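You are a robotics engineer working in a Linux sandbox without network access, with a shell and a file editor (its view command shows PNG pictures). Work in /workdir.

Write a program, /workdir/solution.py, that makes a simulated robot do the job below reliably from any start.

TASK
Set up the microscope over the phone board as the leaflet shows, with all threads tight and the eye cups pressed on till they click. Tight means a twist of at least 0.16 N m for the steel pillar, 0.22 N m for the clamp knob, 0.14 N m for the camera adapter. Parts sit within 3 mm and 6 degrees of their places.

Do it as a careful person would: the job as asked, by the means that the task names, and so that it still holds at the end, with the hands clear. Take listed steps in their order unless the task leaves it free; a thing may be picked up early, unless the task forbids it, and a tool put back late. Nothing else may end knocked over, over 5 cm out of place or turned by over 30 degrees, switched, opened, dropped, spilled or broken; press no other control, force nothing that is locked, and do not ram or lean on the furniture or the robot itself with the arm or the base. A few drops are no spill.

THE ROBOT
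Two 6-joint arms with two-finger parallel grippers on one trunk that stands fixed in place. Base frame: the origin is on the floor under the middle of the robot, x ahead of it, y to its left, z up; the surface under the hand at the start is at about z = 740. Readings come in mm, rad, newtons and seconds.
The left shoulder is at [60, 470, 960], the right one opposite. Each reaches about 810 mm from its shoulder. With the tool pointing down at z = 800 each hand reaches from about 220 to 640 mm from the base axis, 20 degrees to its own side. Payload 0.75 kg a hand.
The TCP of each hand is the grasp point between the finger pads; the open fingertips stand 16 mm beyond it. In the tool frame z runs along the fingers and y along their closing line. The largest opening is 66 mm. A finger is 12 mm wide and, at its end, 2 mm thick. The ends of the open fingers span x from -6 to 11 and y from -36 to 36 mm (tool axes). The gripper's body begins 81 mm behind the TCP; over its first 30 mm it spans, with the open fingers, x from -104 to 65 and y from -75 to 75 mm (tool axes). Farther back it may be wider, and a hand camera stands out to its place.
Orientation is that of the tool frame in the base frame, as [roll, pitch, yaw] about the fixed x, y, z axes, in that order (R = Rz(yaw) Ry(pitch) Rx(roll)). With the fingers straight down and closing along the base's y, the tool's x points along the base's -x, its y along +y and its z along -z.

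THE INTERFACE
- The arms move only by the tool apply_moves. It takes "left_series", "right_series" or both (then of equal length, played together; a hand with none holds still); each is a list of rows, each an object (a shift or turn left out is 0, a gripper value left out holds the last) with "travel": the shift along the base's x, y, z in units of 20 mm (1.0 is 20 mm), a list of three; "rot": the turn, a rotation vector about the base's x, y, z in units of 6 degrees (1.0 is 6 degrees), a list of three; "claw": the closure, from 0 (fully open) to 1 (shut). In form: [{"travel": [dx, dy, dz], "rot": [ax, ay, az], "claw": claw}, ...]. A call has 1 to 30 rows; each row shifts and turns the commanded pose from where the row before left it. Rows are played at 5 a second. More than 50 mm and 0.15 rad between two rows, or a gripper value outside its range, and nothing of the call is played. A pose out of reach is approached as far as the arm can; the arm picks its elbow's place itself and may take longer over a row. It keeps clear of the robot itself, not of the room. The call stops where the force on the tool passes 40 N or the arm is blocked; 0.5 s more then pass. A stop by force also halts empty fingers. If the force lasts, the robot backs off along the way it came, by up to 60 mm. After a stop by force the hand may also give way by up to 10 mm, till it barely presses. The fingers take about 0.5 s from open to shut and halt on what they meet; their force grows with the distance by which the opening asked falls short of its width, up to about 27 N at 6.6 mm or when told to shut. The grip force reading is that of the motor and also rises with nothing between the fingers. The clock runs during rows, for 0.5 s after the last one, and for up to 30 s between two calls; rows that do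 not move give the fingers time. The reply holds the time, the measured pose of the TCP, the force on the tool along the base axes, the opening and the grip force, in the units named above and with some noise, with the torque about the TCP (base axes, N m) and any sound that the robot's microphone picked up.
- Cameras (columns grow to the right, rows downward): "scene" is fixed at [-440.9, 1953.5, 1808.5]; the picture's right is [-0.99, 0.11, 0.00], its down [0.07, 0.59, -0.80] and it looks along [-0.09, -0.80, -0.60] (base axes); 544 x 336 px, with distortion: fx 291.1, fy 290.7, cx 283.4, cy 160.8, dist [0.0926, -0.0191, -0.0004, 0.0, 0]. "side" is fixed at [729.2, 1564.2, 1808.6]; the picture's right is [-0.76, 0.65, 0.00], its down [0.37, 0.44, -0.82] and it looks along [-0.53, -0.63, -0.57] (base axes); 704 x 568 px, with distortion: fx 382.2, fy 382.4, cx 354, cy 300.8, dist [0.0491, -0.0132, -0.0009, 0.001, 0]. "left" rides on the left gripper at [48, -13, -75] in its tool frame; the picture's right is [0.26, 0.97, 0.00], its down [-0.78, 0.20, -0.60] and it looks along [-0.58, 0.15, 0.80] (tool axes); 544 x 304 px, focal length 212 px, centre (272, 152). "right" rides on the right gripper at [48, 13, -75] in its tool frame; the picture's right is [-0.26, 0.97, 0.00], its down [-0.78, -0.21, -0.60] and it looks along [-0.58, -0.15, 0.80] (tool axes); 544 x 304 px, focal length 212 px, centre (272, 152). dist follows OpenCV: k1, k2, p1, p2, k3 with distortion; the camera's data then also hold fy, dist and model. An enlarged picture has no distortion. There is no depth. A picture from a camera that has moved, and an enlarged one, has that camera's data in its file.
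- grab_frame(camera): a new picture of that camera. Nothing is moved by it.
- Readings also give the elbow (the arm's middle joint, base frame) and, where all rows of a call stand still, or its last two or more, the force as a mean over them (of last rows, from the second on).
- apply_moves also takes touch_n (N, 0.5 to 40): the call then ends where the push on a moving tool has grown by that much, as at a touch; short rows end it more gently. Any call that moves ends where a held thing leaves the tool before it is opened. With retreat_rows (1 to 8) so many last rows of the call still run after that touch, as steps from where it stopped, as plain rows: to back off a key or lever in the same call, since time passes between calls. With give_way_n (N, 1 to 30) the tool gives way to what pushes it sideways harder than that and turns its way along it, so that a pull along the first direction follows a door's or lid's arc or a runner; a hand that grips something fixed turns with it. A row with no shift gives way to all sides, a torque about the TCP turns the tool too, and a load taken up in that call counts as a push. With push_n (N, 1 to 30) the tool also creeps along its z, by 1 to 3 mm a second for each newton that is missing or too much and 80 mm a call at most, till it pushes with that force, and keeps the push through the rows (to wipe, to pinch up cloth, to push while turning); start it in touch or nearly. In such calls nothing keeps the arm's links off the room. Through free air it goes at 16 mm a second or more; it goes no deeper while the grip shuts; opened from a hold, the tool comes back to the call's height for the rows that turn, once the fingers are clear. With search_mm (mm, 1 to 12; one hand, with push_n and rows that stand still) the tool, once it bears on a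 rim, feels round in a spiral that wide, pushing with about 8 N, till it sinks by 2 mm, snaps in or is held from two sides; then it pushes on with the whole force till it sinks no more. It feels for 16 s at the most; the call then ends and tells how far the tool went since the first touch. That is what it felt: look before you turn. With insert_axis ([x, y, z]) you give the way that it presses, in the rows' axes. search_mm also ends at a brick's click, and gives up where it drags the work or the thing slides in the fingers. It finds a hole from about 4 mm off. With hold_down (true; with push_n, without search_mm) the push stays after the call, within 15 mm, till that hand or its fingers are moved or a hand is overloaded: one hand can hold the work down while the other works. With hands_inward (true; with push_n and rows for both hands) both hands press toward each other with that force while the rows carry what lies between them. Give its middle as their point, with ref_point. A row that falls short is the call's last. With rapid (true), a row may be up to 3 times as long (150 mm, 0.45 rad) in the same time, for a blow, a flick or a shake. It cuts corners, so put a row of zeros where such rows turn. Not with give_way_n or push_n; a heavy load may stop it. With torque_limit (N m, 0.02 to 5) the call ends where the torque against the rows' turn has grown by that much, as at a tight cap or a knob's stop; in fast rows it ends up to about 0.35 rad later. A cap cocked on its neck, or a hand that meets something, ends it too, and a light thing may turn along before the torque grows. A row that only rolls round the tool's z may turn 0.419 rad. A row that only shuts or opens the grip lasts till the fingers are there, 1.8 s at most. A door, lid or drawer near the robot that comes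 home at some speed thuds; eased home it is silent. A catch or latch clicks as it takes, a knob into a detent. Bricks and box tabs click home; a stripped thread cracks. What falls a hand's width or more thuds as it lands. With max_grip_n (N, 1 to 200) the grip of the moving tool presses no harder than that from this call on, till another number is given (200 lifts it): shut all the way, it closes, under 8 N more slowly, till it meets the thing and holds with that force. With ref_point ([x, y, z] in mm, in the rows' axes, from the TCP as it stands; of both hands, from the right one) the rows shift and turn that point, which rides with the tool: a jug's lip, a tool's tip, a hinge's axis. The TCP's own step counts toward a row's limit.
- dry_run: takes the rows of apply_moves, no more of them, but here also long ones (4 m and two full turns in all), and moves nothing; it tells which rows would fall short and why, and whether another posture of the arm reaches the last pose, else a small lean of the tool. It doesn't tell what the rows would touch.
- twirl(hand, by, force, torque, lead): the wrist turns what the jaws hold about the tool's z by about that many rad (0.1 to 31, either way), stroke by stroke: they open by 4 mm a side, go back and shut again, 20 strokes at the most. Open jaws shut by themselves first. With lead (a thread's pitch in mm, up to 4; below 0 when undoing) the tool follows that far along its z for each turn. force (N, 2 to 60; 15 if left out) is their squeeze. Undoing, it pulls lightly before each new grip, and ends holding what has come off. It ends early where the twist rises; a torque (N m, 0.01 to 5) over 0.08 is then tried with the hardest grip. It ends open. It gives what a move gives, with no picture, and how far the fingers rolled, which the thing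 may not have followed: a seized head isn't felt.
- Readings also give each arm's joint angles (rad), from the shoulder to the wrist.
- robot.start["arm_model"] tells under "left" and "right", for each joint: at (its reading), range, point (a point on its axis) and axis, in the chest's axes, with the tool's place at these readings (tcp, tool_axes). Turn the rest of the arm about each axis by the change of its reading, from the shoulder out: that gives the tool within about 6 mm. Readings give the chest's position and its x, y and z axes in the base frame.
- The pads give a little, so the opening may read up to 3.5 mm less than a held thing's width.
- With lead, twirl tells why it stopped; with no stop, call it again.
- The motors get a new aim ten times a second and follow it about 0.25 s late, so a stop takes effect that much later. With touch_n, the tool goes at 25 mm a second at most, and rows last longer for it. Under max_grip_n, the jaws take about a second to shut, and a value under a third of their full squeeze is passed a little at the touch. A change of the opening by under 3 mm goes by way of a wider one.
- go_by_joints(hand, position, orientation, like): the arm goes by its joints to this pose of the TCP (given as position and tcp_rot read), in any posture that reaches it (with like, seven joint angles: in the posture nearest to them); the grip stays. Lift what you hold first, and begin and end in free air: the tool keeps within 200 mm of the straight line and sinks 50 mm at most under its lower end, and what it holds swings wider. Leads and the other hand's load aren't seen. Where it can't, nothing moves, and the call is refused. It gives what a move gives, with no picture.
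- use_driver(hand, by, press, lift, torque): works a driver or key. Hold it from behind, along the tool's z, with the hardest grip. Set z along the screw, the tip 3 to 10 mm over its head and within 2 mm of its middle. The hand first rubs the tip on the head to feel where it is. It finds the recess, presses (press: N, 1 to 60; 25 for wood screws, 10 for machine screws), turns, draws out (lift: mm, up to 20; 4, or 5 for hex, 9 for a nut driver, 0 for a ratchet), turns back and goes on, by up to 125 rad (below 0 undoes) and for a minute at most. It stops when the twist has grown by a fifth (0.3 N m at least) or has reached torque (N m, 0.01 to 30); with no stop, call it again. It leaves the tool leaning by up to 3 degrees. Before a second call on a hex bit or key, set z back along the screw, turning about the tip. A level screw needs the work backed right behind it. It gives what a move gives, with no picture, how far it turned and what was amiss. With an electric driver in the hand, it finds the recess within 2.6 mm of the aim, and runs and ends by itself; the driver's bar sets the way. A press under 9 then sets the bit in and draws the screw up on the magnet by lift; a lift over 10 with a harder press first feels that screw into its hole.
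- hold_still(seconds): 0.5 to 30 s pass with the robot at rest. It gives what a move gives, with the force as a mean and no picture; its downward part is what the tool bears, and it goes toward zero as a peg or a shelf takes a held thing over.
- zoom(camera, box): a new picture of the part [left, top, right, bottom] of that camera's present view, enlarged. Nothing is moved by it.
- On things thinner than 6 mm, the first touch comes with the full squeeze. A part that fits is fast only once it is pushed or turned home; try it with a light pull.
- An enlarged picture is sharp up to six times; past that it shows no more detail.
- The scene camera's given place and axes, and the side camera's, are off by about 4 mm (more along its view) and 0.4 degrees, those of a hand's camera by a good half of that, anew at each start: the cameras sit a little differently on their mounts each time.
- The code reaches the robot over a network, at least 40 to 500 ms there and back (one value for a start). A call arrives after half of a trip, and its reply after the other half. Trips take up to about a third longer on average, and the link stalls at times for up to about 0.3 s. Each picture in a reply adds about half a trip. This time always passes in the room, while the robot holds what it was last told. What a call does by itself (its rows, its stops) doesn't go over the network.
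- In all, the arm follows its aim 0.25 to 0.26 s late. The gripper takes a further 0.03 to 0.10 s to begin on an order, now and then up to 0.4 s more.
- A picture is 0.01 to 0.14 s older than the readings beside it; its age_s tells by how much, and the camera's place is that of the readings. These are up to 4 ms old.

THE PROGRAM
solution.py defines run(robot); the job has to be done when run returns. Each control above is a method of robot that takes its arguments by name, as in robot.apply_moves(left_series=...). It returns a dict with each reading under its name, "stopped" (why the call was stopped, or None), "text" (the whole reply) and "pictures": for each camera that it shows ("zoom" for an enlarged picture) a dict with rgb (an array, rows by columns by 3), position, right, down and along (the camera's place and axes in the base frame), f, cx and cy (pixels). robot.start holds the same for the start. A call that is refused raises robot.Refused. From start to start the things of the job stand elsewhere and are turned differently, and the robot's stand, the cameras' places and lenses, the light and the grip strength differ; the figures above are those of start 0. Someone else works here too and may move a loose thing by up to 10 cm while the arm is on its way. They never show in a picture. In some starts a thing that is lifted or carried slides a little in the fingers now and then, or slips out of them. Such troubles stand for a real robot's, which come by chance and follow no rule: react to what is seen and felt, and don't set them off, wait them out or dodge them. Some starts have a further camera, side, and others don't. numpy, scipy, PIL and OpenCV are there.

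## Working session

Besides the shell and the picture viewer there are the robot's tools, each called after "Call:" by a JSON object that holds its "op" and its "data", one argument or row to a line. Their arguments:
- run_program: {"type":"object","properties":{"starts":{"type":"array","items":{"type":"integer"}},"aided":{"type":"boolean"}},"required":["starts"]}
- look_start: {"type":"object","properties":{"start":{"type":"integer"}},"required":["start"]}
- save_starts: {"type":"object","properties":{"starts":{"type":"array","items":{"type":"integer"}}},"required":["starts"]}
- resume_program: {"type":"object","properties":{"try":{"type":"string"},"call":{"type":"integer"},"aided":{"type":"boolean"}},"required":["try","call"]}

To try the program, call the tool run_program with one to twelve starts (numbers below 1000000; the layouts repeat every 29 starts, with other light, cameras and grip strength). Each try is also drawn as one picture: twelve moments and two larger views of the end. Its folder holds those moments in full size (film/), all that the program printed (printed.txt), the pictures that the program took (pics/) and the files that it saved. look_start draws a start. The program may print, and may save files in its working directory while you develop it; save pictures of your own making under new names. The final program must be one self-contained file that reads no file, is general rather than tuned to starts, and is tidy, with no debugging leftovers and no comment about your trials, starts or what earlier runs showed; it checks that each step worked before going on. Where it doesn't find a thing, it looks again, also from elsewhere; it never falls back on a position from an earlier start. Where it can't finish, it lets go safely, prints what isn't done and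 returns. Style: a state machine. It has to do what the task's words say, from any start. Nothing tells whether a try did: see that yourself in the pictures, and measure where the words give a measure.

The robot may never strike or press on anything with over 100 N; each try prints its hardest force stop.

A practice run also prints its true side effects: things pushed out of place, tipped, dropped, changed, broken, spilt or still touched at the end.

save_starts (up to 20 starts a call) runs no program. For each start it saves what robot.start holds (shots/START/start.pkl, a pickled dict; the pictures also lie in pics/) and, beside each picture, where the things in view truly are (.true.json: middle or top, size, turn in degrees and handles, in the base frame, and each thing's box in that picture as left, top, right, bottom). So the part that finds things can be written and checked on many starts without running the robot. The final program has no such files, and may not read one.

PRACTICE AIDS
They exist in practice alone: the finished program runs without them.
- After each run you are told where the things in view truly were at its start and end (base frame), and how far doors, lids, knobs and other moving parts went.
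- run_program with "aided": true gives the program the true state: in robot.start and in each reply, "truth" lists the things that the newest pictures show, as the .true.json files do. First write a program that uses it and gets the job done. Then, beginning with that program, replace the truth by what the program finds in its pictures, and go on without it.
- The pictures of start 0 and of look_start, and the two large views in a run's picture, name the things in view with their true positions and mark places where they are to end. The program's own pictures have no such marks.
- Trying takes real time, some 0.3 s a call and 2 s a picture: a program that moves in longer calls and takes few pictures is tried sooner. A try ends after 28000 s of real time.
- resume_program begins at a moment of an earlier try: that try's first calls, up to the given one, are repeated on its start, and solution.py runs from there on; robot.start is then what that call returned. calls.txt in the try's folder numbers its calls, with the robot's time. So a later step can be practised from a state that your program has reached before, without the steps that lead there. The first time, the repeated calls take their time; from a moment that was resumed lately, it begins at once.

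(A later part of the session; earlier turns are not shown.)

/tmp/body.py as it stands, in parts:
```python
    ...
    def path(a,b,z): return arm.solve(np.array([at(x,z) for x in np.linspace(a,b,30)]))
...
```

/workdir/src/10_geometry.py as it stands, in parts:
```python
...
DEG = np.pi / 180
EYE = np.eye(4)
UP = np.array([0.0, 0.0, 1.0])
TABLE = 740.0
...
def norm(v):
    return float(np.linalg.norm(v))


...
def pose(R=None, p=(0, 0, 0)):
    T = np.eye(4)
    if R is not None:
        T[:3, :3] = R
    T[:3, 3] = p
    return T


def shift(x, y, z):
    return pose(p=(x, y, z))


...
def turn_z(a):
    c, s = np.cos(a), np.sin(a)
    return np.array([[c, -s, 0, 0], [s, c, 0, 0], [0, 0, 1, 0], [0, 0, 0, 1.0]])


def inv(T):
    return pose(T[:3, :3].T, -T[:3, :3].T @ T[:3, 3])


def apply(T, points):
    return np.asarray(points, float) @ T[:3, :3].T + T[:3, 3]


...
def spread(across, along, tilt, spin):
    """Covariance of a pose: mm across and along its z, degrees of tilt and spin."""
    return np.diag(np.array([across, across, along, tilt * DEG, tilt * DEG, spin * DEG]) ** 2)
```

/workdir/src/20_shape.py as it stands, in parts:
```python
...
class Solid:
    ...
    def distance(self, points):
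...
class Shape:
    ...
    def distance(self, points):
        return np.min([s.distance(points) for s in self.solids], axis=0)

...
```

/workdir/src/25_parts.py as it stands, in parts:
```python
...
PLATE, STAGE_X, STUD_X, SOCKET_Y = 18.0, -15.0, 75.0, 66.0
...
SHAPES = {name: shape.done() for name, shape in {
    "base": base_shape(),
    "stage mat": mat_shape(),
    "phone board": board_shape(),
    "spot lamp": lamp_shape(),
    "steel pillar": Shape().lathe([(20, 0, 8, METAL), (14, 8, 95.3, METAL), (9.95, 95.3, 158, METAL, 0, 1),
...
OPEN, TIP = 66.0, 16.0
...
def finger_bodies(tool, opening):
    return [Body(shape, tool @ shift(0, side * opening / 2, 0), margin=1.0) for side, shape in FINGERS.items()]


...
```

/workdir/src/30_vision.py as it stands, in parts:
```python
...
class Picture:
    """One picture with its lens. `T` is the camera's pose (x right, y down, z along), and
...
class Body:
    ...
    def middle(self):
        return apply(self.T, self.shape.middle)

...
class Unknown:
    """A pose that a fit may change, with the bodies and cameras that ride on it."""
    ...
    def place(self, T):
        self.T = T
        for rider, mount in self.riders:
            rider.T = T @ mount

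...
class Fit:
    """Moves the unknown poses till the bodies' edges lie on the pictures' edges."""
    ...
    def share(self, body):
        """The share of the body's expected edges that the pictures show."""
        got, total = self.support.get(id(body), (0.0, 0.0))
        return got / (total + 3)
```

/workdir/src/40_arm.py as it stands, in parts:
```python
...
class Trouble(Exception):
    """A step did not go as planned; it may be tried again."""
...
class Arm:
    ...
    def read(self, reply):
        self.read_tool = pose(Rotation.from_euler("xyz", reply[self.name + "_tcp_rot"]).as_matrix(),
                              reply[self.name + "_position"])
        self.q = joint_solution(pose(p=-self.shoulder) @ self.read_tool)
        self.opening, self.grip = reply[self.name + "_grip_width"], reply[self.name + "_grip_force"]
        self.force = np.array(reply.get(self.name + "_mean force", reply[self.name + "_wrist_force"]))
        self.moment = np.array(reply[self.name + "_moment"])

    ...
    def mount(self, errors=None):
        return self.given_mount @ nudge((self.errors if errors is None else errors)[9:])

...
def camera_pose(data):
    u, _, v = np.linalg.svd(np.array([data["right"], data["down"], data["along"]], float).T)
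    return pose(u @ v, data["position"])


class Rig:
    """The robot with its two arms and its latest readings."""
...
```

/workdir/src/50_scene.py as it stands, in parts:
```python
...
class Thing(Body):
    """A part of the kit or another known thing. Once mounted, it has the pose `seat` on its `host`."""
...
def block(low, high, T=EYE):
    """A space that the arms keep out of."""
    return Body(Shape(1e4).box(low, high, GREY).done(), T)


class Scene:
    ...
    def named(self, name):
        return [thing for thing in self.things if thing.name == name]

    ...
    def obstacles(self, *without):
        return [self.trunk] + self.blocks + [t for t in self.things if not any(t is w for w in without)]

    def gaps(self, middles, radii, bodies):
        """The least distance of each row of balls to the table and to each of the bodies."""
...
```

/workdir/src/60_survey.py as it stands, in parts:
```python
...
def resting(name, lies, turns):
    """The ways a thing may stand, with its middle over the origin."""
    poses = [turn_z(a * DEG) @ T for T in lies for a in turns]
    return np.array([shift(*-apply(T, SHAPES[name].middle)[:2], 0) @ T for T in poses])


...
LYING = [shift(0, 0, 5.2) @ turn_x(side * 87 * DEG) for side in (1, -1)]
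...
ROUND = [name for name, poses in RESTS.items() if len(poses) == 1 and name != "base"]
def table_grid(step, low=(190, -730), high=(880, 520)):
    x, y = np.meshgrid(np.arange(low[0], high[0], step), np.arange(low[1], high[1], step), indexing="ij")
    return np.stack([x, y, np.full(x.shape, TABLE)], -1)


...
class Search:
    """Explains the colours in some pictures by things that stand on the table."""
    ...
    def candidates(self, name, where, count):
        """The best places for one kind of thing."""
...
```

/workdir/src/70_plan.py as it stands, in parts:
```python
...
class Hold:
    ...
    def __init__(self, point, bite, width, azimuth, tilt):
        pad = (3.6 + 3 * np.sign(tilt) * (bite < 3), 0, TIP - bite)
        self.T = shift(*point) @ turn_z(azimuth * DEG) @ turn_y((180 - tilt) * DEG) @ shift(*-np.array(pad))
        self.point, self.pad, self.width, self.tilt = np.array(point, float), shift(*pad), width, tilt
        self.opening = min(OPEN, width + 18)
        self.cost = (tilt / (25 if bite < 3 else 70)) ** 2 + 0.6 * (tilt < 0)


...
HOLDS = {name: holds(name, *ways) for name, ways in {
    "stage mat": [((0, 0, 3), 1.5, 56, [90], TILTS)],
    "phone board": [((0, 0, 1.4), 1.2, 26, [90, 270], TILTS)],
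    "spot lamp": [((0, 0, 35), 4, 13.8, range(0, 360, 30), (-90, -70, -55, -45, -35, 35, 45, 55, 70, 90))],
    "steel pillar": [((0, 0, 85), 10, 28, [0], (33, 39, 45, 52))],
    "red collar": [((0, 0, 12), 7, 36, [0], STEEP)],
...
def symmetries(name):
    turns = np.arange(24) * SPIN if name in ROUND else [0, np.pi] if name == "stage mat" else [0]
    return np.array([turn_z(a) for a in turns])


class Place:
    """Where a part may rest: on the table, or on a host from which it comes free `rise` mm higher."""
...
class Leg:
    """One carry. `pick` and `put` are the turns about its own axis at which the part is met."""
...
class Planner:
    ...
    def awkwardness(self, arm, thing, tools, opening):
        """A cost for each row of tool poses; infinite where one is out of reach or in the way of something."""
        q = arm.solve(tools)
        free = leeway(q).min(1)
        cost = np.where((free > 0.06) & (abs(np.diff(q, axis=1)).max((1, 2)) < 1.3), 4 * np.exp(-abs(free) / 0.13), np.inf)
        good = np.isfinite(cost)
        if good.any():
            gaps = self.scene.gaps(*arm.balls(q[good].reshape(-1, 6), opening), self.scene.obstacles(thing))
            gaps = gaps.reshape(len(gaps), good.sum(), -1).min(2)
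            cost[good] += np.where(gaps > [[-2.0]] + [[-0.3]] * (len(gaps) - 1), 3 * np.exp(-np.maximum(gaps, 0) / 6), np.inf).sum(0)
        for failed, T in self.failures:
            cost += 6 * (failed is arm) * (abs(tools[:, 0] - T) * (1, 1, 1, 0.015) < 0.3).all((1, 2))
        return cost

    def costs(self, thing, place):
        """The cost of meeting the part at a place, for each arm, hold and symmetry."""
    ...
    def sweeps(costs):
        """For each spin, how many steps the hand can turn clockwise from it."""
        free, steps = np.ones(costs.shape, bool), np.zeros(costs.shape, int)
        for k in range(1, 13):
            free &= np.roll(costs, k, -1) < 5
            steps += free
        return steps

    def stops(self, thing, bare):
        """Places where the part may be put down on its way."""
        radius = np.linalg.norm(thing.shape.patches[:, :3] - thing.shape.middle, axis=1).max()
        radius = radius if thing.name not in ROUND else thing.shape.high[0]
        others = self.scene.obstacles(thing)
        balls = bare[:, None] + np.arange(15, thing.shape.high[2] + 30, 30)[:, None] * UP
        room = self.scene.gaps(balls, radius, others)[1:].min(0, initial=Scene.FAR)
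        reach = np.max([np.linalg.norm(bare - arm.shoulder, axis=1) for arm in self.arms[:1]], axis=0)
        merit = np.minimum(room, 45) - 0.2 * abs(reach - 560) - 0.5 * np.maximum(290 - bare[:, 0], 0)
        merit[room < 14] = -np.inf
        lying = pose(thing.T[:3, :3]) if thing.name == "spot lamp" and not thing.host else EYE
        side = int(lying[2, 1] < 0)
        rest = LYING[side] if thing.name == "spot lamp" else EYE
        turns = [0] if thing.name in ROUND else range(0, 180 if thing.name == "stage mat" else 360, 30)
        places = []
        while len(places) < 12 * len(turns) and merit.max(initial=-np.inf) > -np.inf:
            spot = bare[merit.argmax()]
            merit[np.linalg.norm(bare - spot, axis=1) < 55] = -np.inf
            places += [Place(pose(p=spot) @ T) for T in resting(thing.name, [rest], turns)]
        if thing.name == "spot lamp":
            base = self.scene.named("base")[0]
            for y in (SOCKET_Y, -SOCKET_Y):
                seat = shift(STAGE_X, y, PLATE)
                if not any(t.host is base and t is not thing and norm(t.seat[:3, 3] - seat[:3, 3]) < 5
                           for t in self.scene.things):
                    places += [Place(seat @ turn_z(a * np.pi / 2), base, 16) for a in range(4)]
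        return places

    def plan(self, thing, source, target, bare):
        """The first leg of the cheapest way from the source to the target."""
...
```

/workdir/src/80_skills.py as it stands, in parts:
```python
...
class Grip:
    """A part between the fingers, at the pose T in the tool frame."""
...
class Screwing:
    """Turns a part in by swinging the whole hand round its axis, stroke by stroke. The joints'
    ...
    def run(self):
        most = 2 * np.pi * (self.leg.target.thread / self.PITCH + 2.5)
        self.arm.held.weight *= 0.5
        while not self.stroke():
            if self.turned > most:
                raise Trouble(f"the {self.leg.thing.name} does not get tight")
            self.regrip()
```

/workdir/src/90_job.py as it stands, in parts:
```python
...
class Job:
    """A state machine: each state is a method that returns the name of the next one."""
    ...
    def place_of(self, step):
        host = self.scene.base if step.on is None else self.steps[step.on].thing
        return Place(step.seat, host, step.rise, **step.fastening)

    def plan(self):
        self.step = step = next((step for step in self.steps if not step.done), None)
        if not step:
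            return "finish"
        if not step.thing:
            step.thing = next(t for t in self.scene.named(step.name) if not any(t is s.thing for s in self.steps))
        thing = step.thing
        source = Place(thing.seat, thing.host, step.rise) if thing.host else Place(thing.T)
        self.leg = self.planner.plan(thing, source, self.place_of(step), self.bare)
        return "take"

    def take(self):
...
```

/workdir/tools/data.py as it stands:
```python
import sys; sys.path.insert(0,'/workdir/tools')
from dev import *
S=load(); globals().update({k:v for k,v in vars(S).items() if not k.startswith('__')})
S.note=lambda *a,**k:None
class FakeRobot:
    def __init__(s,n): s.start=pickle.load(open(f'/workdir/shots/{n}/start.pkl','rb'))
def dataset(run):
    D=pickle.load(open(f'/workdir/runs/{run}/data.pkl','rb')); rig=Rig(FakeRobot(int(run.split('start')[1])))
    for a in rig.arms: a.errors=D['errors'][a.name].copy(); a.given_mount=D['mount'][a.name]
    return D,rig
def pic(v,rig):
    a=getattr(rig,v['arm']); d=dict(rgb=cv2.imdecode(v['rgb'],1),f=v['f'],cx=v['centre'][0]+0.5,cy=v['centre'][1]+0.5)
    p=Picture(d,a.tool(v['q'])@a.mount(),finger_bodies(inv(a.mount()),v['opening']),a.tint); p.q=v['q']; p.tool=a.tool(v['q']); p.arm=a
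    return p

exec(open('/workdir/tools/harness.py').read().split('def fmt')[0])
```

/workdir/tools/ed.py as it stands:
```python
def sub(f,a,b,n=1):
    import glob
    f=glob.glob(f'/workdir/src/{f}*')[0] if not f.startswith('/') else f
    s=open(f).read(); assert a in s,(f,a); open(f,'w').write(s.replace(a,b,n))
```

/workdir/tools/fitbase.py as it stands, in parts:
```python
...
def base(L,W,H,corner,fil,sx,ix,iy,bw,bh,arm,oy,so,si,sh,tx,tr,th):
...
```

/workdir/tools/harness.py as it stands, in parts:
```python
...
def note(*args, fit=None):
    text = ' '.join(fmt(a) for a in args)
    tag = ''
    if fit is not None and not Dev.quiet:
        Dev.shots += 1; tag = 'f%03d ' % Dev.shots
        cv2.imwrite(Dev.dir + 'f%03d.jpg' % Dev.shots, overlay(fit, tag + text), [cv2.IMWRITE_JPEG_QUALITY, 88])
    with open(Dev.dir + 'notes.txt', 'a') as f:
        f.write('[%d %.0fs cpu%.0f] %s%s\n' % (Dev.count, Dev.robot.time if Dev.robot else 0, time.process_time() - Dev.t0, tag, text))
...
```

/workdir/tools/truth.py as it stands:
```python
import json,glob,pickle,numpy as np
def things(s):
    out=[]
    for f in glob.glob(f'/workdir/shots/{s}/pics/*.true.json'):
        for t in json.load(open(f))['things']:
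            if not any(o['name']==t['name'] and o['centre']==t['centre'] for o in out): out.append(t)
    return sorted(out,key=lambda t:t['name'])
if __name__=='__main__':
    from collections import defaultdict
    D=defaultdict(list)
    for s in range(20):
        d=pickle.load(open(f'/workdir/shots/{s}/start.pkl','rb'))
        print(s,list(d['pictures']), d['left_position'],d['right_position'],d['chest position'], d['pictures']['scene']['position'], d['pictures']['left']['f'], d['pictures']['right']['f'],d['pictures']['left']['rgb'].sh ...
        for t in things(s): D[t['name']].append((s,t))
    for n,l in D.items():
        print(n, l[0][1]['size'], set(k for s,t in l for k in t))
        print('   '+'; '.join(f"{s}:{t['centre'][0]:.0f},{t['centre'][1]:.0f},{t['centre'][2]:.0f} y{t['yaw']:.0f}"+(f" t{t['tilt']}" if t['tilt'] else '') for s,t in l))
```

```bash
cd /workdir && cat tools/fitbase.py | head -30; ls tools/*.pkl *.pkl *.json 2>/dev/null; grep -h -E "^\[.*(found|blocks|right \[)" runs/019_start0/notes.txt runs/019_start13/notes.txt | cut -c1-200
```

```text
import sys; sys.path.insert(0,'tools')
from shapefit import *
def base(L,W,H,corner,fil,sx,ix,iy,bw,bh,arm,oy,so,si,sh,tx,tr,th):
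    s=Shape(2.0)
    s.box((-L/2,-W/2,0),(L/2,W/2,H),WHITE,corner=corner,fillet=fil,foot=0.2)
    for sg in (0,np.pi):
        F=shift(sx,0,H)@turn_z(sg)
        s.box((-ix-bw,iy,0),(ix+bw,iy+bw,bh),BLACK,F,foot=1)
        for x in (-ix-bw,ix): s.box((x,iy-arm,0),(x+bw,iy,bh),BLACK,F,foot=1,hidden=(1,))
        s.box((-so,oy-so,0),(so,oy+so,sh),BLACK,F,foot=1)
    s.lathe([(tr,H,H+th,METAL)],shift(tx,0,0))
    return s.done()

par=dict(L=215,W=170,H=18,corner=14,fil=2,sx=-15,ix=29,iy=45,bw=2.5,bh=3,arm=22.5,oy=66,so=9,si=5.5,sh=16,tx=75,tr=5,th=13)
if __name__=='__main__':
  views=[]; meta=[]
  for run in ('012_start17','012_start15'):
    for d,r,h,qc in shots(run):
        pic=Picture(d,picT(d)); T,share,e=locate_cam(pic,base(**par),shift(518,-65,740)); views.append((pic,T)); meta.append((run,h,r,qc))
  par,_=shapefit(base,par,{'*':2,'L':0,'si':0},views[::3],rounds=6,w0=(1.5,1,0.8))
  out=[]
  for (pic,T),m in zip(views,meta):
    b=Body(base(**par),T); u=Unknown(T,spread(30,30,6,10),[b]); f=Fit([pic],[b],[u]); f.refine((2,1.2,0.8,0.8))
    out.append(dict(run=m[0],h=m[1],r=m[2],qc=m[3],cam=pic.T,rel=inv(pic.T)@b.T,info=f.seen,share=f.share(b)))
  pickle.dump(out,open('/tmp/cal.pkl','wb')); print(np.array([o['share'] for o in out]))
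tools/cal.pkl
tools/close.pkl
[24 60s cpu3] right [-0.59  0.25 -0.92  2.21 -1.46 -0.66] [ 0.5  -0.41  0.81 -1.59  0.83 -2.25] [ 0.12  0.14 -0.04] [529.61 -63.7 ] -0.35
[79 170s cpu9] found leaflet [736.42  13.99 740.61] 34265.61 0.97
[79 170s cpu12] found microscope head [ 378.81 -225.31  740.49] 6922.82 0.77
[79 170s cpu12] found focus arm [583.43 177.87 740.35] 5026.57 0.87
[79 170s cpu12] found steel pillar [675.07 218.54 740.12] 4842.22 0.88
[79 170s cpu30] found stage mat [318.89  45.93 740.04] 8656.14 0.86
[79 170s cpu31] found lamp holder [ 676.16 -337.83  740.11] 3175.52 0.64
[79 170s cpu31] found red collar [663.43 114.26 739.81] 2024.09 0.93
[79 170s cpu31] found phone board [391.73 306.85 752.23] 1630.01 0.80
[79 170s cpu32] found brass washer [337.12 140.74 740.3 ] 1476.42 0.90
[79 170s cpu32] found eye cup [ 581.28 -409.72  739.9 ] 1361.23 0.83
[79 170s cpu33] found blue camera [ 502.46 -513.42  740.26] 1519.19 0.95
[79 170s cpu33] found eyepiece [ 470.25 -354.92  740.3 ] 1283.58 0.81
[79 170s cpu33] found clamp knob [370.69 199.75 740.09] 1257.69 0.89
[79 170s cpu33] found eye cup [ 541.81 -206.44  739.84] 1200.29 0.81
[79 170s cpu33] found eyepiece [ 611.87 -313.33  739.72] 1113.40 0.78
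[79 170s cpu33] found spot lamp [ 668.52 -329.54  758.61] 388.76 0.68
[79 170s cpu43] found spot lamp [ 306.37 -224.83  743.54] 1815.96 0.80
[79 170s cpu43] found camera adapter [ 358.85 -348.38  739.24] 339.93 0.77
[79 170s cpu43] blocks [(array([-200., -825.,    0.]), array([1200., -622., 1600.])), (array([ 244., -628.,  740.]), array([ 256., -484.,  785.])), (array([580., 464., 740.]), array([718., 518., 785.]
[157 309s cpu48] Traceback (most recent call last):   File "solution.py", line 2145, in run     try: main(Logged(robot))          ~~~~^^^^^^^^^^^^^^^   File "solution.py", line 2157, in main     job.a
[23 57s cpu3] right [ 0.09 -0.03 -0.26  2.63 -0.92  2.38] [-0.49 -0.39  1.3  -0.07  0.41  0.53] [ 0.12 -0.11  0.09] [515.86 -57.21] 0.77
[74 157s cpu8] found leaflet [723.91   3.96 740.06] 26440.01 0.96
[74 157s cpu11] found microscope head [ 628.13 -242.59  741.96] 10313.16 0.82
[74 157s cpu11] found focus arm [514.98 239.52 740.18] 4037.86 0.76
[74 157s cpu11] found steel pillar [430.17 135.54 740.16] 2649.00 0.86
[74 157s cpu26] found lamp holder [ 573.89 -377.55  741.17] 7136.42 0.71
[74 157s cpu26] found stage mat [354.12 156.32 739.92] 5779.16 0.90
[74 157s cpu27] found clamp knob [446.02 384.83 740.35] 2504.98 0.90
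[74 157s cpu28] found blue camera [ 467.78 -417.29  739.8 ] 2501.49 0.91
[74 157s cpu28] found spot lamp [ 388.23 -374.19  743.49] 2132.14 0.79
[74 157s cpu28] found eyepiece [ 439.36 -328.9   739.85] 2097.66 0.82
[74 157s cpu29] found spot lamp [ 479.43 -469.62  746.08] 1427.53 0.69
[74 157s cpu29] found phone board [377.41 280.71 752.02] 1311.89 0.86
[74 157s cpu29] found eye cup [ 359.11 -200.04  740.18] 1202.76 0.84
[74 157s cpu29] found brass washer [292.81 326.01 740.17] 1072.93 0.89
[74 157s cpu29] found eye cup [ 429.55 -222.94  739.74] 1049.49 0.87
[74 157s cpu30] found red collar [677.45 -95.56 739.85] 988.11 0.90
[74 157s cpu30] found camera adapter [ 504.65 -347.92  740.54] 942.89 0.79
[74 157s cpu30] found eyepiece [292.38  -9.93 739.78] 643.05 0.84
[74 157s cpu30] blocks [(array([-200., -831.,    0.]), array([1200., -628., 1600.])), (array([ 190., -628.,  740.]), array([ 250., -262.,  785.])), (array([ 190., -226.,  740.]), array([250., 518., 78
```

```bash
cd /workdir && cat > tools/plansim.py <<'EOF'
"""plansim.py LAYOUTS: plans all legs on the true layouts, without the robot"""
import sys; sys.path.insert(0,'/workdir/tools')
from data import *
from truth import things
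def world(n,side=0):
    job=Job(FakeRobot(n)); sc=job.scene; out=[]
    for t in things(n):
        name=t['name']; c=np.array(t['centre']); yaw=t['yaw']*DEG+(np.pi/2 if name in('stage mat','phone board','focus arm','microscope head') else 0)
        T=turn_z(yaw)@(LYING[(side+len(out))%2] if name=='spot lamp' else shift(0,0,12*(name=='phone board')))
        T=shift(*(c-apply(T,SHAPES[name].middle))[:2],TABLE)@T; out.append(Thing(name,T))
        if name=='phone board': out.append(Thing('board rest',T@shift(0,0,-12)))
    pts=np.vstack([apply(t.T,t.shape.patches[::5,:3])*(1,1,0)+(0,0,745) for t in out])
    best=max(((x,y) for x in range(440,521,10) for y in range(-165,-59,10)),key=lambda p:SHAPES['base'].distance(pts-(*p,TABLE)).min())
    sc.base=Thing('base',shift(*best,TABLE)); sc.things=[sc.base,Thing('leaflet',shift(best[0]+208,best[1]+65,TABLE))]+out
    sc.blocks=[block((-200,best[1]-760,0),(1200,best[1]-557,1600))]
    cells=table_grid(18,(max(best[0]-270,185)+40,best[1]-520),(760,best[1]+480)).reshape(-1,3)
    job.bare=cells[sc.gaps(cells[:,None]+5*UP,0.0,sc.things)[1:].min(0)>36]
    for a in job.rig.arms: a.goal=a.home
    return job
def simulate(job,verbose=False):
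    text=[]; last={}
    S.note=lambda *a,**k: last.update(a=a)
    while True:
        try: state=job.plan()
        except Trouble as e:
            text.append('FAIL(%s)'%job.step.name); job.scene.mount(job.step.thing,job.place_of(job.step).host,job.step.seat); job.step.done=True; continue
        if state=='finish': return text
        leg=job.leg; a=last['a']; extra=''
        if leg.target.twist:
            leg.arm.held=Grip(leg.thing,leg.hold,inv(leg.hold.T))
            try: s=Screwing(job.hands,leg); extra='/%d'%((s.high-s.low)/DEG)
            except Trouble: extra='/NONE'
            leg.arm.held=None
        text.append('%s:%s%d%s%s'%(leg.thing.name.split()[-1][:4],leg.arm.name[0],leg.hold.tilt,extra,'' if max(a[10],a[12])<5.5 else '(%.0f,%.0f)'%(a[10],a[12])))
        if leg.target.host: job.scene.mount(leg.thing,leg.target.host,leg.target.seat)
        else: leg.thing.T=leg.target.T; job.scene.mount(leg.thing,None,None)
        job.step.done=leg.target.seat is job.step.seat
        if len(text)>60: return text+['LOOP']
if __name__=='__main__':
    for n in eval(sys.argv[1]):
        job=world(n); t=time.time(); text=simulate(job); print(n,job.scene.base.T[:2,3].astype(int),len(text),'%.0fs'%(time.time()-t),' '.join(text),flush=True)
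EOF
(python3 tools/plansim.py 'range(0,10)' > /tmp/p0.txt 2>&1 &  python3 tools/plansim.py 'range(10,20)' > /tmp/p1.txt 2>&1; wait); cat /tmp/p0.txt /tmp/p1.txt
```

```text
0 [490 -65] 20 6s mat:r12 boar:l0 boar:r12 lamp:r-55(6,1) FAIL(spot lamp) pill:l39 pill:r39/112 FAIL(red collar) arm:l22 arm:r32 wash:r32 knob:l15 knob:r35/96 head:r32 adap:r35/140 came:r35 eyep:r0 eyep:r15 cup:r0 cup:r12
1 [ 460 -105] 21 4s mat:l12 mat:r42(6,3) boar:l0 boar:r22 lamp:r-55 lamp:r-55 pill:l33 pill:r33/160 FAIL(red collar) arm:l0 arm:r32 arm:r22 wash:r22 knob:r45/148 head:r32 adap:r35/180 came:r25 eyep:r0 eyep:r0 cup:r12 cup:r0
2 [470 -75] 20 4s mat:l0 mat:r0 boar:l0 boar:r0 lamp:r-55 lamp:r-70 lamp:r-55 pill:r39/132 coll:l55 arm:l12 arm:r32 wash:r22 knob:l55/51(1,7) head:r22 adap:r35/160 came:r25 eyep:r15 eyep:r0 cup:r32 cup:r0
3 [520 -75] 23 7s mat:l0 mat:r22 boar:l0 boar:r22 lamp:r-55 lamp:r35 lamp:r-90 lamp:r-55 FAIL(steel pillar) coll:l0 coll:r35 FAIL(focus arm) FAIL(brass washer) knob:l0 knob:r45/96 head:r12 head:r32 adap:r35/124 came:r35 eyep:r15 eyep:r0 cup:r0 cup:r12
4 [450 -95] 21 6s mat:l42(3,6) boar:l0 boar:r0 FAIL(spot lamp) lamp:r-55 pill:l39 pill:r33/156 coll:l55 arm:l12 arm:r42 arm:r22 wash:l0 wash:r22 knob:l55/52(1,7) head:r32 adap:r35/184 came:r25 eyep:r15 eyep:r0 cup:r0 cup:r12
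5 [520 -85] 22 6s mat:r12 boar:l0 boar:r12 lamp:r70 lamp:r-55 lamp:r70 lamp:r-55 pill:l33 pill:r39/100 coll:l0 coll:r35 FAIL(focus arm) wash:l0 wash:r32 knob:r45/100 head:r32 adap:r35/132 came:r35 eyep:r0 FAIL(eyepiece) cup:r0 cup:r12
6 [ 520 -105] 18 3s mat:r12 boar:l0 boar:r22 lamp:r-55 FAIL(spot lamp) pill:l33 pill:r39/112 coll:r35 FAIL(focus arm) wash:r32 knob:r45/112 head:r22 adap:r45/148 came:r25 eyep:r0 eyep:r0 cup:r0 cup:r12
Traceback (most recent call last):
  File "/workdir/tools/plansim.py", line 41, in <module>
    job=world(n); t=time.time(); text=simulate(job); print(n,job.scene.base.T[:2,3].astype(int),len(text),'%.0fs'%(time.time()-t),' '.join(text),flush=True)
  File "/workdir/tools/plansim.py", line 10, in world
    T=shift(*(c-apply(T,SHAPES[name].middle))[:2],TABLE)@T; out.append(Thing(name,T))
                        ~~~~~~^^^^^^
KeyError: 'parts board'
10 [ 480 -125] 20 5s mat:l0 mat:r22 boar:l0 boar:r0 lamp:r-55 FAIL(spot lamp) pill:r33/152 coll:l0 coll:r15 FAIL(focus arm) FAIL(brass washer) knob:l0 knob:r35/135 head:r22 adap:r25/188 came:r25 eyep:r25 eyep:r25 cup:r22 cup:r12
11 [460 -65] 20 4s mat:l0 mat:r0 boar:l-25(4,8) lamp:r-55 lamp:r90 lamp:r-55 pill:l45/44(0,7) coll:l45 arm:l22 arm:r42 arm:r22 wash:l42(4,7) knob:r45/132 head:r22 adap:r35/160 came:r25 eyep:r15 eyep:r0 cup:r12 cup:r0
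12 [520 -95] 22 4s mat:l0 mat:r12 boar:l0 boar:r12 lamp:r-55(6,2) lamp:r-55 pill:l39 pill:r33/96 coll:l0 coll:r35 arm:l0 arm:r42 wash:r-40 knob:l25 knob:r45/104 head:r32 adap:r45/148 came:r35 eyep:r15 eyep:r25 cup:r0 cup:r0
13 [500 -65] 24 8s mat:r42 boar:l0 boar:r12 lamp:r70 lamp:r-55 lamp:r35 lamp:r90 lamp:r-55 pill:r45/40 FAIL(red collar) arm:l12 arm:r42 arm:r32 wash:l12 wash:r32 knob:l25 knob:r45/103 head:r32 adap:r35/132 came:r35 eyep:r0 eyep:r0 cup:r0 cup:r0
14 [ 520 -165] 21 5s mat:r0 boar:l0 boar:r0 lamp:r90 lamp:r-55 lamp:r-55 pill:r33/140 coll:r35 arm:l0 arm:r32 wash:l22 wash:r22 knob:l15 knob:r45/136 head:r22 adap:r25/176 came:r25 eyep:r0 eyep:r0 cup:r12 cup:r0
15 [520 -85] 21 5s FAIL(stage mat) boar:l0 boar:r12 lamp:r90 lamp:r-55 lamp:r-55 pill:l33 pill:r39/100 coll:l15 coll:r35 FAIL(focus arm) FAIL(brass washer) knob:l15 knob:r45/100 head:r32 adap:r35/132 came:r35 eyep:r0 eyep:r0 cup:r42 cup:r0
16 [450 -65] 16 3s mat:r0 boar:l-25(2,8) lamp:r-55 FAIL(spot lamp) pill:r33/136 FAIL(red collar) FAIL(focus arm) wash:r22 knob:r35/124 head:r22 adap:r35/168 came:r25 eyep:r25 eyep:r0 cup:r12 cup:r0
17 [510 -65] 21 5s mat:r32 FAIL(phone board) lamp:r90 lamp:r-55 lamp:r70 lamp:r55 FAIL(steel pillar) coll:r35 arm:l0 arm:r32 arm:r42 wash:r32 knob:l0 knob:r45/100 head:r22 adap:r35/128 came:r35 eyep:r0 eyep:r15 cup:r0 cup:r0
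18 [ 520 -105] 19 3s mat:r22 boar:r22 FAIL(spot lamp) lamp:r-55 pill:r39/112 coll:l15 coll:r35 FAIL(focus arm) wash:l12 wash:r32 knob:l25 knob:r45/112 head:r22 adap:r-35/60 came:r-35 eyep:r15 eyep:r0 cup:r0 cup:r12
Traceback (most recent call last):
  File "/workdir/tools/plansim.py", line 41, in <module>
    job=world(n); t=time.time(); text=simulate(job); print(n,job.scene.base.T[:2,3].astype(int),len(text),'%.0fs'%(time.time()-t),' '.join(text),flush=True)
                                      ~~~~~~~~^^^^^
  File "/workdir/tools/plansim.py", line 24, in simulate
    try: state=job.plan()
               ~~~~~~~~^^
  File "/workdir/src/90_job.py", line 145, in plan
    step.thing = next(t for t in self.scene.named(step.name) if not any(t is s.thing for s in self.steps))
                 ~~~~^^^^^^^^^^^^^^^^^^^^^^^^^^^^^^^^^^^^^^^^^^^^^^^^^^^^^^^^^^^^^^^^^^^^^^^^^^^^^^^^^^^^^
StopIteration
```

```bash
cd /workdir && python3 - <<'EOF'
import sys; sys.path.insert(0,'tools')
from truth import things
from collections import Counter
for n in range(20):
    T=things(n); c=Counter(t['name'] for t in T)
    if len(T)!=16 or 'parts board' in c: print(n,len(T),[t for t in T if t['name']=='parts board'],c)
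EOF
python3 - <<'EOF'
s=open('/workdir/tools/plansim.py').read()
s=s.replace("        name=t['name'];","        if t['name'] not in SHAPES: continue\n        name=t['name'];")
s=s.replace("text.append('FAIL(%s)'%job.step.name);","t=job.step.thing; P=job.planner; text.append('FAIL(%s %s src %.0f tgt %.0f)'%(t.name,t.middle[:2].astype(int),P.costs(t,Place(t.T)).min(),P.costs(t,job.place_of(job.step)).min()));")
s=s.replace("        if state=='finish'","        except StopIteration: job.step.thing=Thing(job.step.name,shift(400,-300,TABLE)); job.scene.things.append(job.step.thing); continue\n        if state=='finish'")
open('/workdir/tools/plansim.py','w').write(s)
EOF
(python3 tools/plansim.py 'range(0,10)' > /tmp/p0.txt 2>&1 &  python3 tools/plansim.py 'range(10,20)' > /tmp/p1.txt 2>&1; wait); cat /tmp/p0.txt /tmp/p1.txt | python3 -c "
import sys,re
for l in sys.stdin: print(l.split('s ')[0], re.findall(r'FAIL\(.*?\)',l))"
```

```text
7 16 [{'name': 'parts board', 'centre': [432.0, 188.0, 746.0], 'size': [80.0, 60.0, 12.0], 'yaw': -99.0, 'tilt': 0, 'foot_top_z': [740.0, 752.0]}] Counter({'eyepiece': 2, 'spot lamp': 2, 'blue camera': 1, 'brass washer': 1, 'camera adapter': 1, 'clamp knob': 1, 'eye cup': 1, 'focus arm': 1, 'microscope head': 1, 'parts board': 1, 'phone board': 1, 'red collar': 1, 'stage mat': 1, 'steel pillar': 1})
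8 16 [{'name': 'parts board', 'centre': [319.0, 244.0, 746.0], 'size': [80.0, 60.0, 12.0], 'yaw': -61.0, 'tilt': 0, 'foot_top_z': [740.0, 752.0], 'box': [158, 259, 176, 276]}] Counter({'eye cup': 2, 'eyepiece': 2, 'spot lamp': 2, 'blue camera': 1, 'camera adapter': 1, 'clamp knob': 1, 'focus arm': 1, 'microscope head': 1, 'parts board': 1, 'phone board': 1, 'red collar': 1, 'stage mat': 1, 'steel pillar': 1})
0 [490 -65] 20 6 ['FAIL(spot lamp [ 281 -260] src inf tgt 1)', 'FAIL(red collar [662 104] src inf tgt 0)']
1 [ 460 -105] 21 4 ['FAIL(red collar [627 -41] src inf tgt 0)']
2 [470 -75] 20 4 []
3 [520 -75] 23 7 ['FAIL(steel pillar [686   3] src inf tgt 0)', 'FAIL(focus arm [624 142] src inf tgt 1)', 'FAIL(brass washer [ 675 -191] src inf tgt 1)']
4 [450 -95] 21 5 ['FAIL(spot lamp [ 699 -376] src inf tgt 1)']
5 [520 -85] 22 6 ['FAIL(focus arm [630 198] src inf tgt 1)', 'FAIL(eyepiece [ 683 -112] src inf tgt 1)']
6 [ 520 -105] 18 3 ['FAIL(spot lamp [ 690 -528] src inf tgt 1)', 'FAIL(focus arm [619 110] src inf tgt 0)']
7 [510 -65] 23 7 ['FAIL(red collar [663 -86] src inf tgt 1)']
8 [ 460 -115] 19 4 ['FAIL(focus arm [480 251] src 0 tgt 0)', 'FAIL(eyepiece [615 -56] src inf tgt 0)']
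9 [520 -95] 23 4 []
10 [ 480 -125] 20 5 ['FAIL(spot lamp [ 321 -130] src 2 tgt 1)', 'FAIL(focus arm [516 247] src 0 tgt 0)', 'FAIL(brass washer [618 -63] src inf tgt 1)']
11 [460 -65] 20 4 []
12 [520 -95] 22 4 []
13 [500 -65] 24 7 ['FAIL(red collar [673 -97] src inf tgt 0)']
14 [ 520 -165] 21 5 []
15 [520 -85] 21 5 ['FAIL(stage mat [340 365] src 3 tgt 3)', 'FAIL(focus arm [536 146] src 1 tgt 1)', 'FAIL(brass washer [638  59] src inf tgt 1)']
16 [450 -65] 16 4 ['FAIL(spot lamp [ 540 -441] src 2 tgt 1)', 'FAIL(red collar [684 226] src inf tgt 0)', 'FAIL(focus arm [427 251] src 0 tgt 0)']
17 [510 -65] 21 5 ['FAIL(phone board [346 315] src 1 tgt 4)', 'FAIL(steel pillar [640  90] src 1 tgt 0)']
18 [ 520 -105] 19 5 ['FAIL(spot lamp [ 384 -530] src 2 tgt 1)', 'FAIL(focus arm [414 249] src 0 tgt 0)']
19 [520 -95] 20 4 ['FAIL(focus arm [636 183] src inf tgt 1)']
```

```bash
cd /workdir && cat > /tmp/bp.py <<'EOF'
import sys; sys.path.insert(0,'/workdir/tools')
from data import *
from truth import things
for n in range(20):
    r=FakeRobot(n); rig=Rig(r); out=[]
    sp=r.start['pictures']['scene']['position']
    for a in rig.arms:
        d=r.start['pictures'][a.name]; p=Picture(d,camera_pose(d),finger_bodies(inv(a.mount()),a.opening),a.tint)
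        s=Search([p],[]); 
        for _,T,_ in s.candidates('base',lambda c:(abs(c[...,0]-480)<90)&(abs(c[...,1]+110)<110),1):
            b=Thing('base',T); f=Fit([p],[b],[Unknown(b.T,spread(10,10,3,5),[b])]); f.run(); out.append((a.name[0],b.T[:2,3].round(),round(f.share(b),2)))
    T=things(n); print(n,np.array(sp[:2]),out,'maxx',max(t['centre'][0] for t in T),'miny',min(t['centre'][1] for t in T),flush=True)
EOF
python3 /tmp/bp.py
```

```text
0 [-440.9 1953.5] [('r', array([525., -85.]), np.float64(0.78))] maxx 694.0 miny -520.0
1 [765.9 -97.7] [('r', array([ 460., -115.]), np.float64(0.78))] maxx 627.0 miny -490.0
2 [807.5 442. ] [('r', array([ 544., -116.]), np.float64(0.27)), ('l', array([548., -41.]), np.float64(0.71))] maxx 693.0 miny -491.0
3 [ 408.3 2111.7] [('r', array([515., -63.]), np.float64(0.79))] maxx 686.0 miny -511.0
4 [ 822.9 -160.8] [('r', array([544., -77.]), np.float64(0.49))] maxx 699.0 miny -495.0
5 [-589.4 2253.8] [('r', array([469., -64.]), np.float64(0.25)), ('l', array([556., -63.]), np.float64(0.41))] maxx 683.0 miny -436.0
6 [ 769.2 2234.8] [('r', array([516., -98.]), np.float64(0.78)), ('l', array([487., -87.]), np.float64(0.49))] maxx 690.0 miny -586.0
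7 [-283.2 1639. ] [('r', array([525., -70.]), np.float64(0.71))] maxx 681.0 miny -519.0
8 [686.5 839. ] [('r', array([ 481., -138.]), np.float64(0.67)), ('l', array([ 396., -102.]), np.float64(0.25))] maxx 615.0 miny -589.0
9 [-753.5 2073.8] [('r', array([ 466., -109.]), np.float64(0.79)), ('l', array([ 457., -105.]), np.float64(0.75))] maxx 709.0 miny -514.0
10 [ 303.  2520.6] [('r', array([552., -59.]), np.float64(0.37))] maxx 658.0 miny -525.0
11 [ 712.5 1432.6] [('r', array([474., -57.]), np.float64(0.66)), ('l', array([474., -52.]), np.float64(0.83))] maxx 631.0 miny -485.0
12 [-818.9 2180.5] [('r', array([497., -85.]), np.float64(0.58)), ('l', array([525., -64.]), np.float64(0.77))] maxx 623.0 miny -489.0
13 [ 746.8 2157.9] [('r', array([516., -67.]), np.float64(0.71)), ('l', array([496., -47.]), np.float64(0.26))] maxx 673.0 miny -497.0
14 [ 766.6 -115.6] [('r', array([ 457., -182.]), np.float64(0.67)), ('l', array([ 457., -198.]), np.float64(0.6))] maxx 592.0 miny -623.0
15 [ 686.1 1397.2] [('r', array([502., -44.]), np.float64(0.65))] maxx 656.0 miny -525.0
16 [-135.5   -7. ] [('r', array([539., -87.]), np.float64(0.25)), ('l', array([520., -22.]), np.float64(0.33))] maxx 684.0 miny -521.0
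17 [ 748.3 1055.9] [('r', array([ 562., -106.]), np.float64(0.34))] maxx 640.0 miny -475.0
18 [ 774.7 1445.4] [('r', array([ 475., -150.]), np.float64(0.77)), ('l', array([419., -99.]), np.float64(0.29))] maxx 655.0 miny -530.0
19 [ 215.7 2073.9] [('r', array([516., -75.]), np.float64(0.69))] maxx 653.0 miny -473.0
```

```bash
cd /workdir && PYTHONPATH=tools python3 - <<'EOF'
s=open('/workdir/tools/plansim.py').read()
s=s.replace("best=max(((x,y) for x in range(440,521,10) for y in range(-165,-59,10)),key=lambda p:SHAPES['base'].distance(pts-(*p,TABLE)).min())",
"best=[(518,-65),(455,-108),(520,-60),(515,-63),(520,-70),(520,-63),(516,-98),(520,-66),(470,-135),(462,-107),(500,-80),(474,-58),(505,-72),(518,-65),(450,-165),(518,-65),(520,-65),(518,-65),(475,-150),(516,-75)][n]")
s=s.replace("Thing('leaflet',shift(best[0]+208,best[1]+65,TABLE))","Thing('leaflet',shift(max(best[0]+208,pts[abs(pts[:,1]-best[1]-65)<220,0].max()+20),best[1]+65,TABLE))")
open('/workdir/tools/plansim.py','w').write(s)
from ed import sub
s=open('src/70_plan.py').read()
i=s.index('    def stops(self, thing, bare):')
s=s[:i]+'''    def stops(self, thing, bare, arms):
        """Places where the part may be put down on its way, in reach of the given arms."""
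        rest = LYING[int(thing.T[2, 1] < 0)] if thing.name == "spot lamp" else EYE
        turns = [0] if thing.name in ROUND else range(0, 180 if thing.name == "stage mat" else 360, 30)
        rests = resting(thing.name, [rest], turns)
        reach = np.max([np.linalg.norm(bare - arm.shoulder, axis=1) for arm in arms], axis=0)
        bare, reach = bare[reach < 730], reach[reach < 730]
        patches, others = thing.shape.patches[::5, :3], self.scene.obstacles(thing)
        room = np.array([self.scene.gaps(bare[:, None] + apply(T, patches), 0.0, others)[1:].min(0, initial=Scene.FAR)
                         for T in rests])
        merit = np.minimum(room.max(0), 40) - 0.15 * abs(reach - 520) - 0.5 * np.maximum(280 - bare[:, 0], 0)
        merit[room.max(0) < 16] = -np.inf
        places = []
        for _ in range(12 if thing.name in ROUND else 7):
            if merit.max(initial=-np.inf) > -np.inf:
                k = merit.argmax()
                merit[np.linalg.norm(bare - bare[k], axis=1) < 45] = -np.inf
                places += [Place(pose(p=bare[k]) @ T) for T in rests[room[:, k] >= 16]]
        if thing.name == "spot lamp":
            base = self.scene.base
            for y in (SOCKET_Y, -SOCKET_Y):
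                seat = shift(STAGE_X, y, PLATE)
                if not any(t.host is base and t is not thing and norm(t.seat[:3, 3] - seat[:3, 3]) < 5
                           for t in self.scene.things):
                    places += [Place(seat @ turn_z(a * np.pi / 2), base, 16) for a in range(4)]
        return places

    def plan(self, thing, source, target, bare, direct=False):
        """The cost and the first leg of the cheapest way from the source to the target."""
        own = np.array([hold.cost for hold in HOLDS[thing.name]]) + np.array([[0.0], [0.3]])
        at_source, at_target = self.costs(thing, source), self.costs(thing, target)
        at_target[1] += 2
        if target.twist:
            steps = self.sweeps(at_target)
            at_target += np.where(steps < 3, np.inf, 0.8 * np.maximum(9 - steps, 0))
        picks, puts = at_source.min(2) + own, at_target.min(2) + own
        places, costs = [target], [at_target]
        if not direct and np.isfinite(picks.min()) and (picks + puts - own).min() > puts.min() + self.STOP + 2:
            places += self.stops(thing, bare, [self.arms[ends.min(1).argmin()] for ends in (picks, puts)])
            costs += [self.costs(thing, place) + 2.0 * bool(place.host) for place in places[1:]]
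        least = np.array([cost.min(2) for cost in costs]).reshape(len(places), -1)
        hops = np.array([(row + least + own.ravel()).min(1) for row in least]) + self.STOP
        onward = np.r_[0, np.full(len(places) - 1, np.inf)]
        for _ in range(3):
            onward = np.minimum(onward, (hops + onward).min(1))
        totals = picks.ravel() + least + onward[:, None]
        stop, way = np.unravel_index(totals.argmin(), totals.shape)
        k, h = np.unravel_index(way, own.shape)
        turns = symmetries(thing.name)
        leg = Leg(thing, self.arms[k], HOLDS[thing.name][h], source, turns[at_source[k, h].argmin()],
                  places[stop], turns[costs[stop][k, h].argmin()])
        leg.info = ("plan", thing.name, self.arms[k].name, "tilt", HOLDS[thing.name][h].tilt, "hold", h, "total", totals.min(), "pick", at_source[k, h].min(), "put", costs[stop][k, h].min(), "stop", stop, places[stop].T[:3, 3])  # DEV
        return totals.min(), leg
'''
open('src/70_plan.py','w').write(s)
sub('70','''            cost[good] += np.where(gaps > [[-2.0]] + [[-0.3]] * (len(gaps) - 1), 3 * np.exp(-np.maximum(gaps, 0) / 6), np.inf).sum(0)''',
'''            gaps[0] += 1.5 * (gaps[0] < 0)
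            cost[good] += np.where(gaps > -2, 3 * np.exp(-np.maximum(gaps, 0) / 6) - 4 * np.minimum(gaps, 0), np.inf).sum(0)''')
sub('70','''    "spot lamp": [((0, 0, 35), 4, 13.8, range(0, 360, 30), (-90, -70, -55, -45, -35, 35, 45, 55, 70, 90))],''',
'''    "spot lamp": [((0, 0, 38), 4, 13.8, [side + a for side in (90, 270) for a in (-60, -22, -12, 0, 12, 22, 60)],
                   (-90, -70, -55, -42, 35, 50, 70, 90))],''')
sub('70','''        self.opening = min(OPEN, width + 18)''','''        self.opening = min(OPEN, width + 18, 1.8 * width)''')
sub('90','''        self.step = step = next((step for step in self.steps if not step.done), None)
        if not step:
            return "finish"
        if not step.thing:
            step.thing = next(t for t in self.scene.named(step.name) if not any(t is s.thing for s in self.steps))
        thing = step.thing
        source = Place(thing.seat, thing.host, step.rise) if thing.host else Place(thing.T)
        self.leg = self.planner.plan(thing, source, self.place_of(step), self.bare)
        return "take"
''','''        """Chooses the next carry. Of two like parts and their two places, the handiest pair comes first."""
        steps = [step for step in self.steps if not step.done]
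        if not steps:
            return "finish"
        steps = [step for step in steps if step.name == steps[0].name]
        free = [t for t in self.scene.named(steps[0].name) if not any(t is step.thing for step in self.steps)]
        pairs = [(step, step.thing) for step in steps if step.thing] or list(itertools.product(steps, free))
        for direct in (True, False):
            ways = [self.planner.plan(thing, Place(thing.seat, thing.host, step.rise) if thing.host else Place(thing.T),
                                      self.place_of(step), self.bare, direct) + (step,) for step, thing in pairs]
            cost, self.leg, self.step = min(ways, key=lambda way: way[0])
            if cost < Planner.STOP + 4:
                break
        if not np.isfinite(cost):
            raise Trouble(f"no way was found to bring the {self.step.name} to its place")
        note(*self.leg.info)  # DEV
        self.step.thing = self.leg.thing
        return "take"
''')
s=open('/workdir/tools/plansim.py').read()
s=s.replace("t=job.step.thing; P=job.planner;","t=job.step.thing=job.leg.thing; P=job.planner;").replace("        except StopIteration: job.step.thing=Thing(job.step.name,shift(400,-300,TABLE)); job.scene.things.append(job.step.thing); continue\n","        except ValueError: job.scene.things.append(Thing([s for s in job.steps if not s.done][0].name,shift(400,-300,TABLE))); continue\n")
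open('/workdir/tools/plansim.py','w').write(s)
EOF
(python3 tools/plansim.py 'range(0,10)' > /tmp/p0.txt 2>&1 &  python3 tools/plansim.py 'range(10,20)' > /tmp/p1.txt 2>&1; wait); cat /tmp/p0.txt /tmp/p1.txt | sed 's/ came:.*cup:r[-0-9]*$//'
```

```text
0 [518 -65] 21 10s mat:r22 boar:l0 boar:r12 lamp:r-55(12,2) lamp:r70 lamp:r-55 pill:l39 pill:r45/40 FAIL(red collar [662 104] src inf tgt 1) arm:l22 arm:r42 wash:r42 knob:l0 knob:r45/92 head:r42 adap:r35/119
1 [ 455 -108] 20 5s mat:l0 mat:r22 boar:l22 boar:r0 lamp:r-55 lamp:r-55 pill:l33 pill:r33/160 FAIL(red collar [627 -41] src inf tgt 0) arm:l22 arm:r22 wash:r22 knob:r45/152 head:r32 adap:r25/192
2 [520 -60] 22 7s mat:l0 mat:r12 boar:l0 boar:r12 lamp:r70 lamp:r90 lamp:r70(8,3) pill:r45/92 coll:l35 coll:r35 arm:l12 arm:r42 wash:r42 knob:l15 knob:r45/88 head:r32 adap:r45/128
3 [515 -63] 21 7s mat:l0 mat:r22 boar:l0 boar:r22 lamp:r70 lamp:r70(8,5) FAIL(steel pillar [686   3] src inf tgt 0) coll:l0 coll:r35 FAIL(focus arm [624 142] src inf tgt 1) FAIL(brass washer [ 675 -191] src inf tgt 1) knob:l0 knob:r45/92 head:r12 head:r32 adap:r35/119
4 [520 -70] 21 7s mat:l0 mat:r12 boar:r32(3,6) lamp:r-55 lamp:r70(9,3) pill:l39 pill:r45/44 coll:r45 arm:l22 arm:r42 wash:l0 wash:r32 knob:l0 knob:r45/92 head:r32 adap:r35/119
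5 [520 -63] 19 3s mat:r12 boar:r42(4,7) lamp:r-55 lamp:r70 pill:l33 pill:r45/40 coll:l0 coll:r35 FAIL(focus arm [630 198] src inf tgt 1) wash:l0 wash:r42 knob:r45/92 head:r32 adap:r45/128
6 [516 -98] 19 3s mat:r12 boar:l0 boar:r22 lamp:r-55 lamp:r90 lamp:r70 pill:l33 pill:r39/112 coll:r35 FAIL(focus arm [619 110] src inf tgt 0) wash:r32 knob:r45/112 head:r32 adap:r45/148
7 [520 -66] 21 5s mat:l12 mat:r12 boar:l0 boar:r12 lamp:r-55 lamp:r-55 pill:l33 pill:r45/40 FAIL(red collar [663 -86] src inf tgt 1) arm:l12 arm:r42 wash:l0 wash:r42 knob:r45/92 head:r32 adap:r35/119
8 [ 470 -135] 18 4s mat:r0 boar:l0 boar:r12 lamp:r-55 lamp:r-55 pill:r39/72 coll:r15 arm:l0 arm:r32 wash:r22 knob:r35/148 head:r12 adap:r35/188
9 [ 462 -107] 22 9s mat:l12 mat:r0 boar:l0 boar:r0 lamp:r-55(4,10) lamp:r90 lamp:r-55 pill:l33 pill:r33/160 coll:l55 arm:r12 arm:r22 wash:r22 knob:l0 knob:r45/148 head:r22 adap:r25/187
10 [500 -80] 21 4s mat:l0 mat:r12 boar:l0 boar:r12 lamp:r70 lamp:r70 pill:r39/112 coll:l0 coll:r35 arm:l0 arm:r42 FAIL(brass washer [618 -63] src inf tgt 1) knob:l0 knob:r45/112 head:r32 adap:r45/151
11 [474 -58] 20 4s mat:l0 mat:r12 boar:l32(4,9) lamp:r-55 lamp:r-55 pill:l33 pill:r39/116 coll:l45 arm:l22 arm:r32 wash:l32 wash:r32 knob:r45/116 head:r32 adap:r45/152
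12 [505 -72] 21 6s mat:l0 mat:r12 boar:l0 boar:r12 lamp:r-55 lamp:r-55 pill:l39 pill:r39/103 coll:l55 arm:l0 arm:r42 wash:r-40(7,1) knob:l35 knob:r45/103 head:r32 adap:r45/144
13 [518 -65] 20 5s mat:r42 boar:l0 boar:r12 lamp:r-55 lamp:r70 pill:r45/40 FAIL(red collar [673 -97] src inf tgt 1) arm:l0 arm:r42 wash:l12 wash:r32 knob:l25 knob:r45/92 head:r32 adap:r35/119
14 [ 450 -165] 19 6s mat:r0 boar:r32(9,6) lamp:r-55 lamp:r70 pill:r33/203 coll:r35 arm:l0 arm:r22 wash:l22 wash:r12 knob:l15 knob:r15/196 head:r12 adap:r15/256
15 [518 -65] 23 6s mat:l0 mat:r22 boar:l0 boar:r12 lamp:r-55 lamp:r-90 lamp:r-55 pill:l33 pill:r45/40 coll:l15 coll:r35 arm:l42 arm:r42 FAIL(brass washer [638  59] src inf tgt 1) knob:l15 knob:r45/92 head:r32 adap:r35/119
16 [520 -65] 18 4s mat:r12 boar:l22 boar:r12 lamp:r-55 lamp:r-55 pill:r45/40 coll:l55 arm:l0 arm:r42 wash:r32 knob:r45/92 head:r32 adap:r45/128
17 [518 -65] 20 4s mat:r32 boar:l0 boar:r12 lamp:r-55 lamp:r70(6,3) pill:l39 pill:r45/40 coll:r35 arm:l0 arm:r42 wash:r32 knob:l15 knob:r45/92 head:r32 adap:r35/119
18 [ 475 -150] 20 6s mat:r22 boar:r22 lamp:r-55 lamp:r-55(10,2) pill:r33/171 coll:l0 coll:r15 arm:l22 arm:r22 wash:l0 wash:r12 knob:l0 knob:r45/160 head:r22 adap:r-35/84
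19 [516 -75] 20 5s mat:l0 mat:r12 boar:l0 boar:r12 lamp:r-55 lamp:r-90 lamp:r-55 pill:l33 pill:r39/100 coll:r35 FAIL(focus arm [636 183] src inf tgt 1) wash:r32(6,2) knob:r45/100 head:r32 adap:r35/128
```

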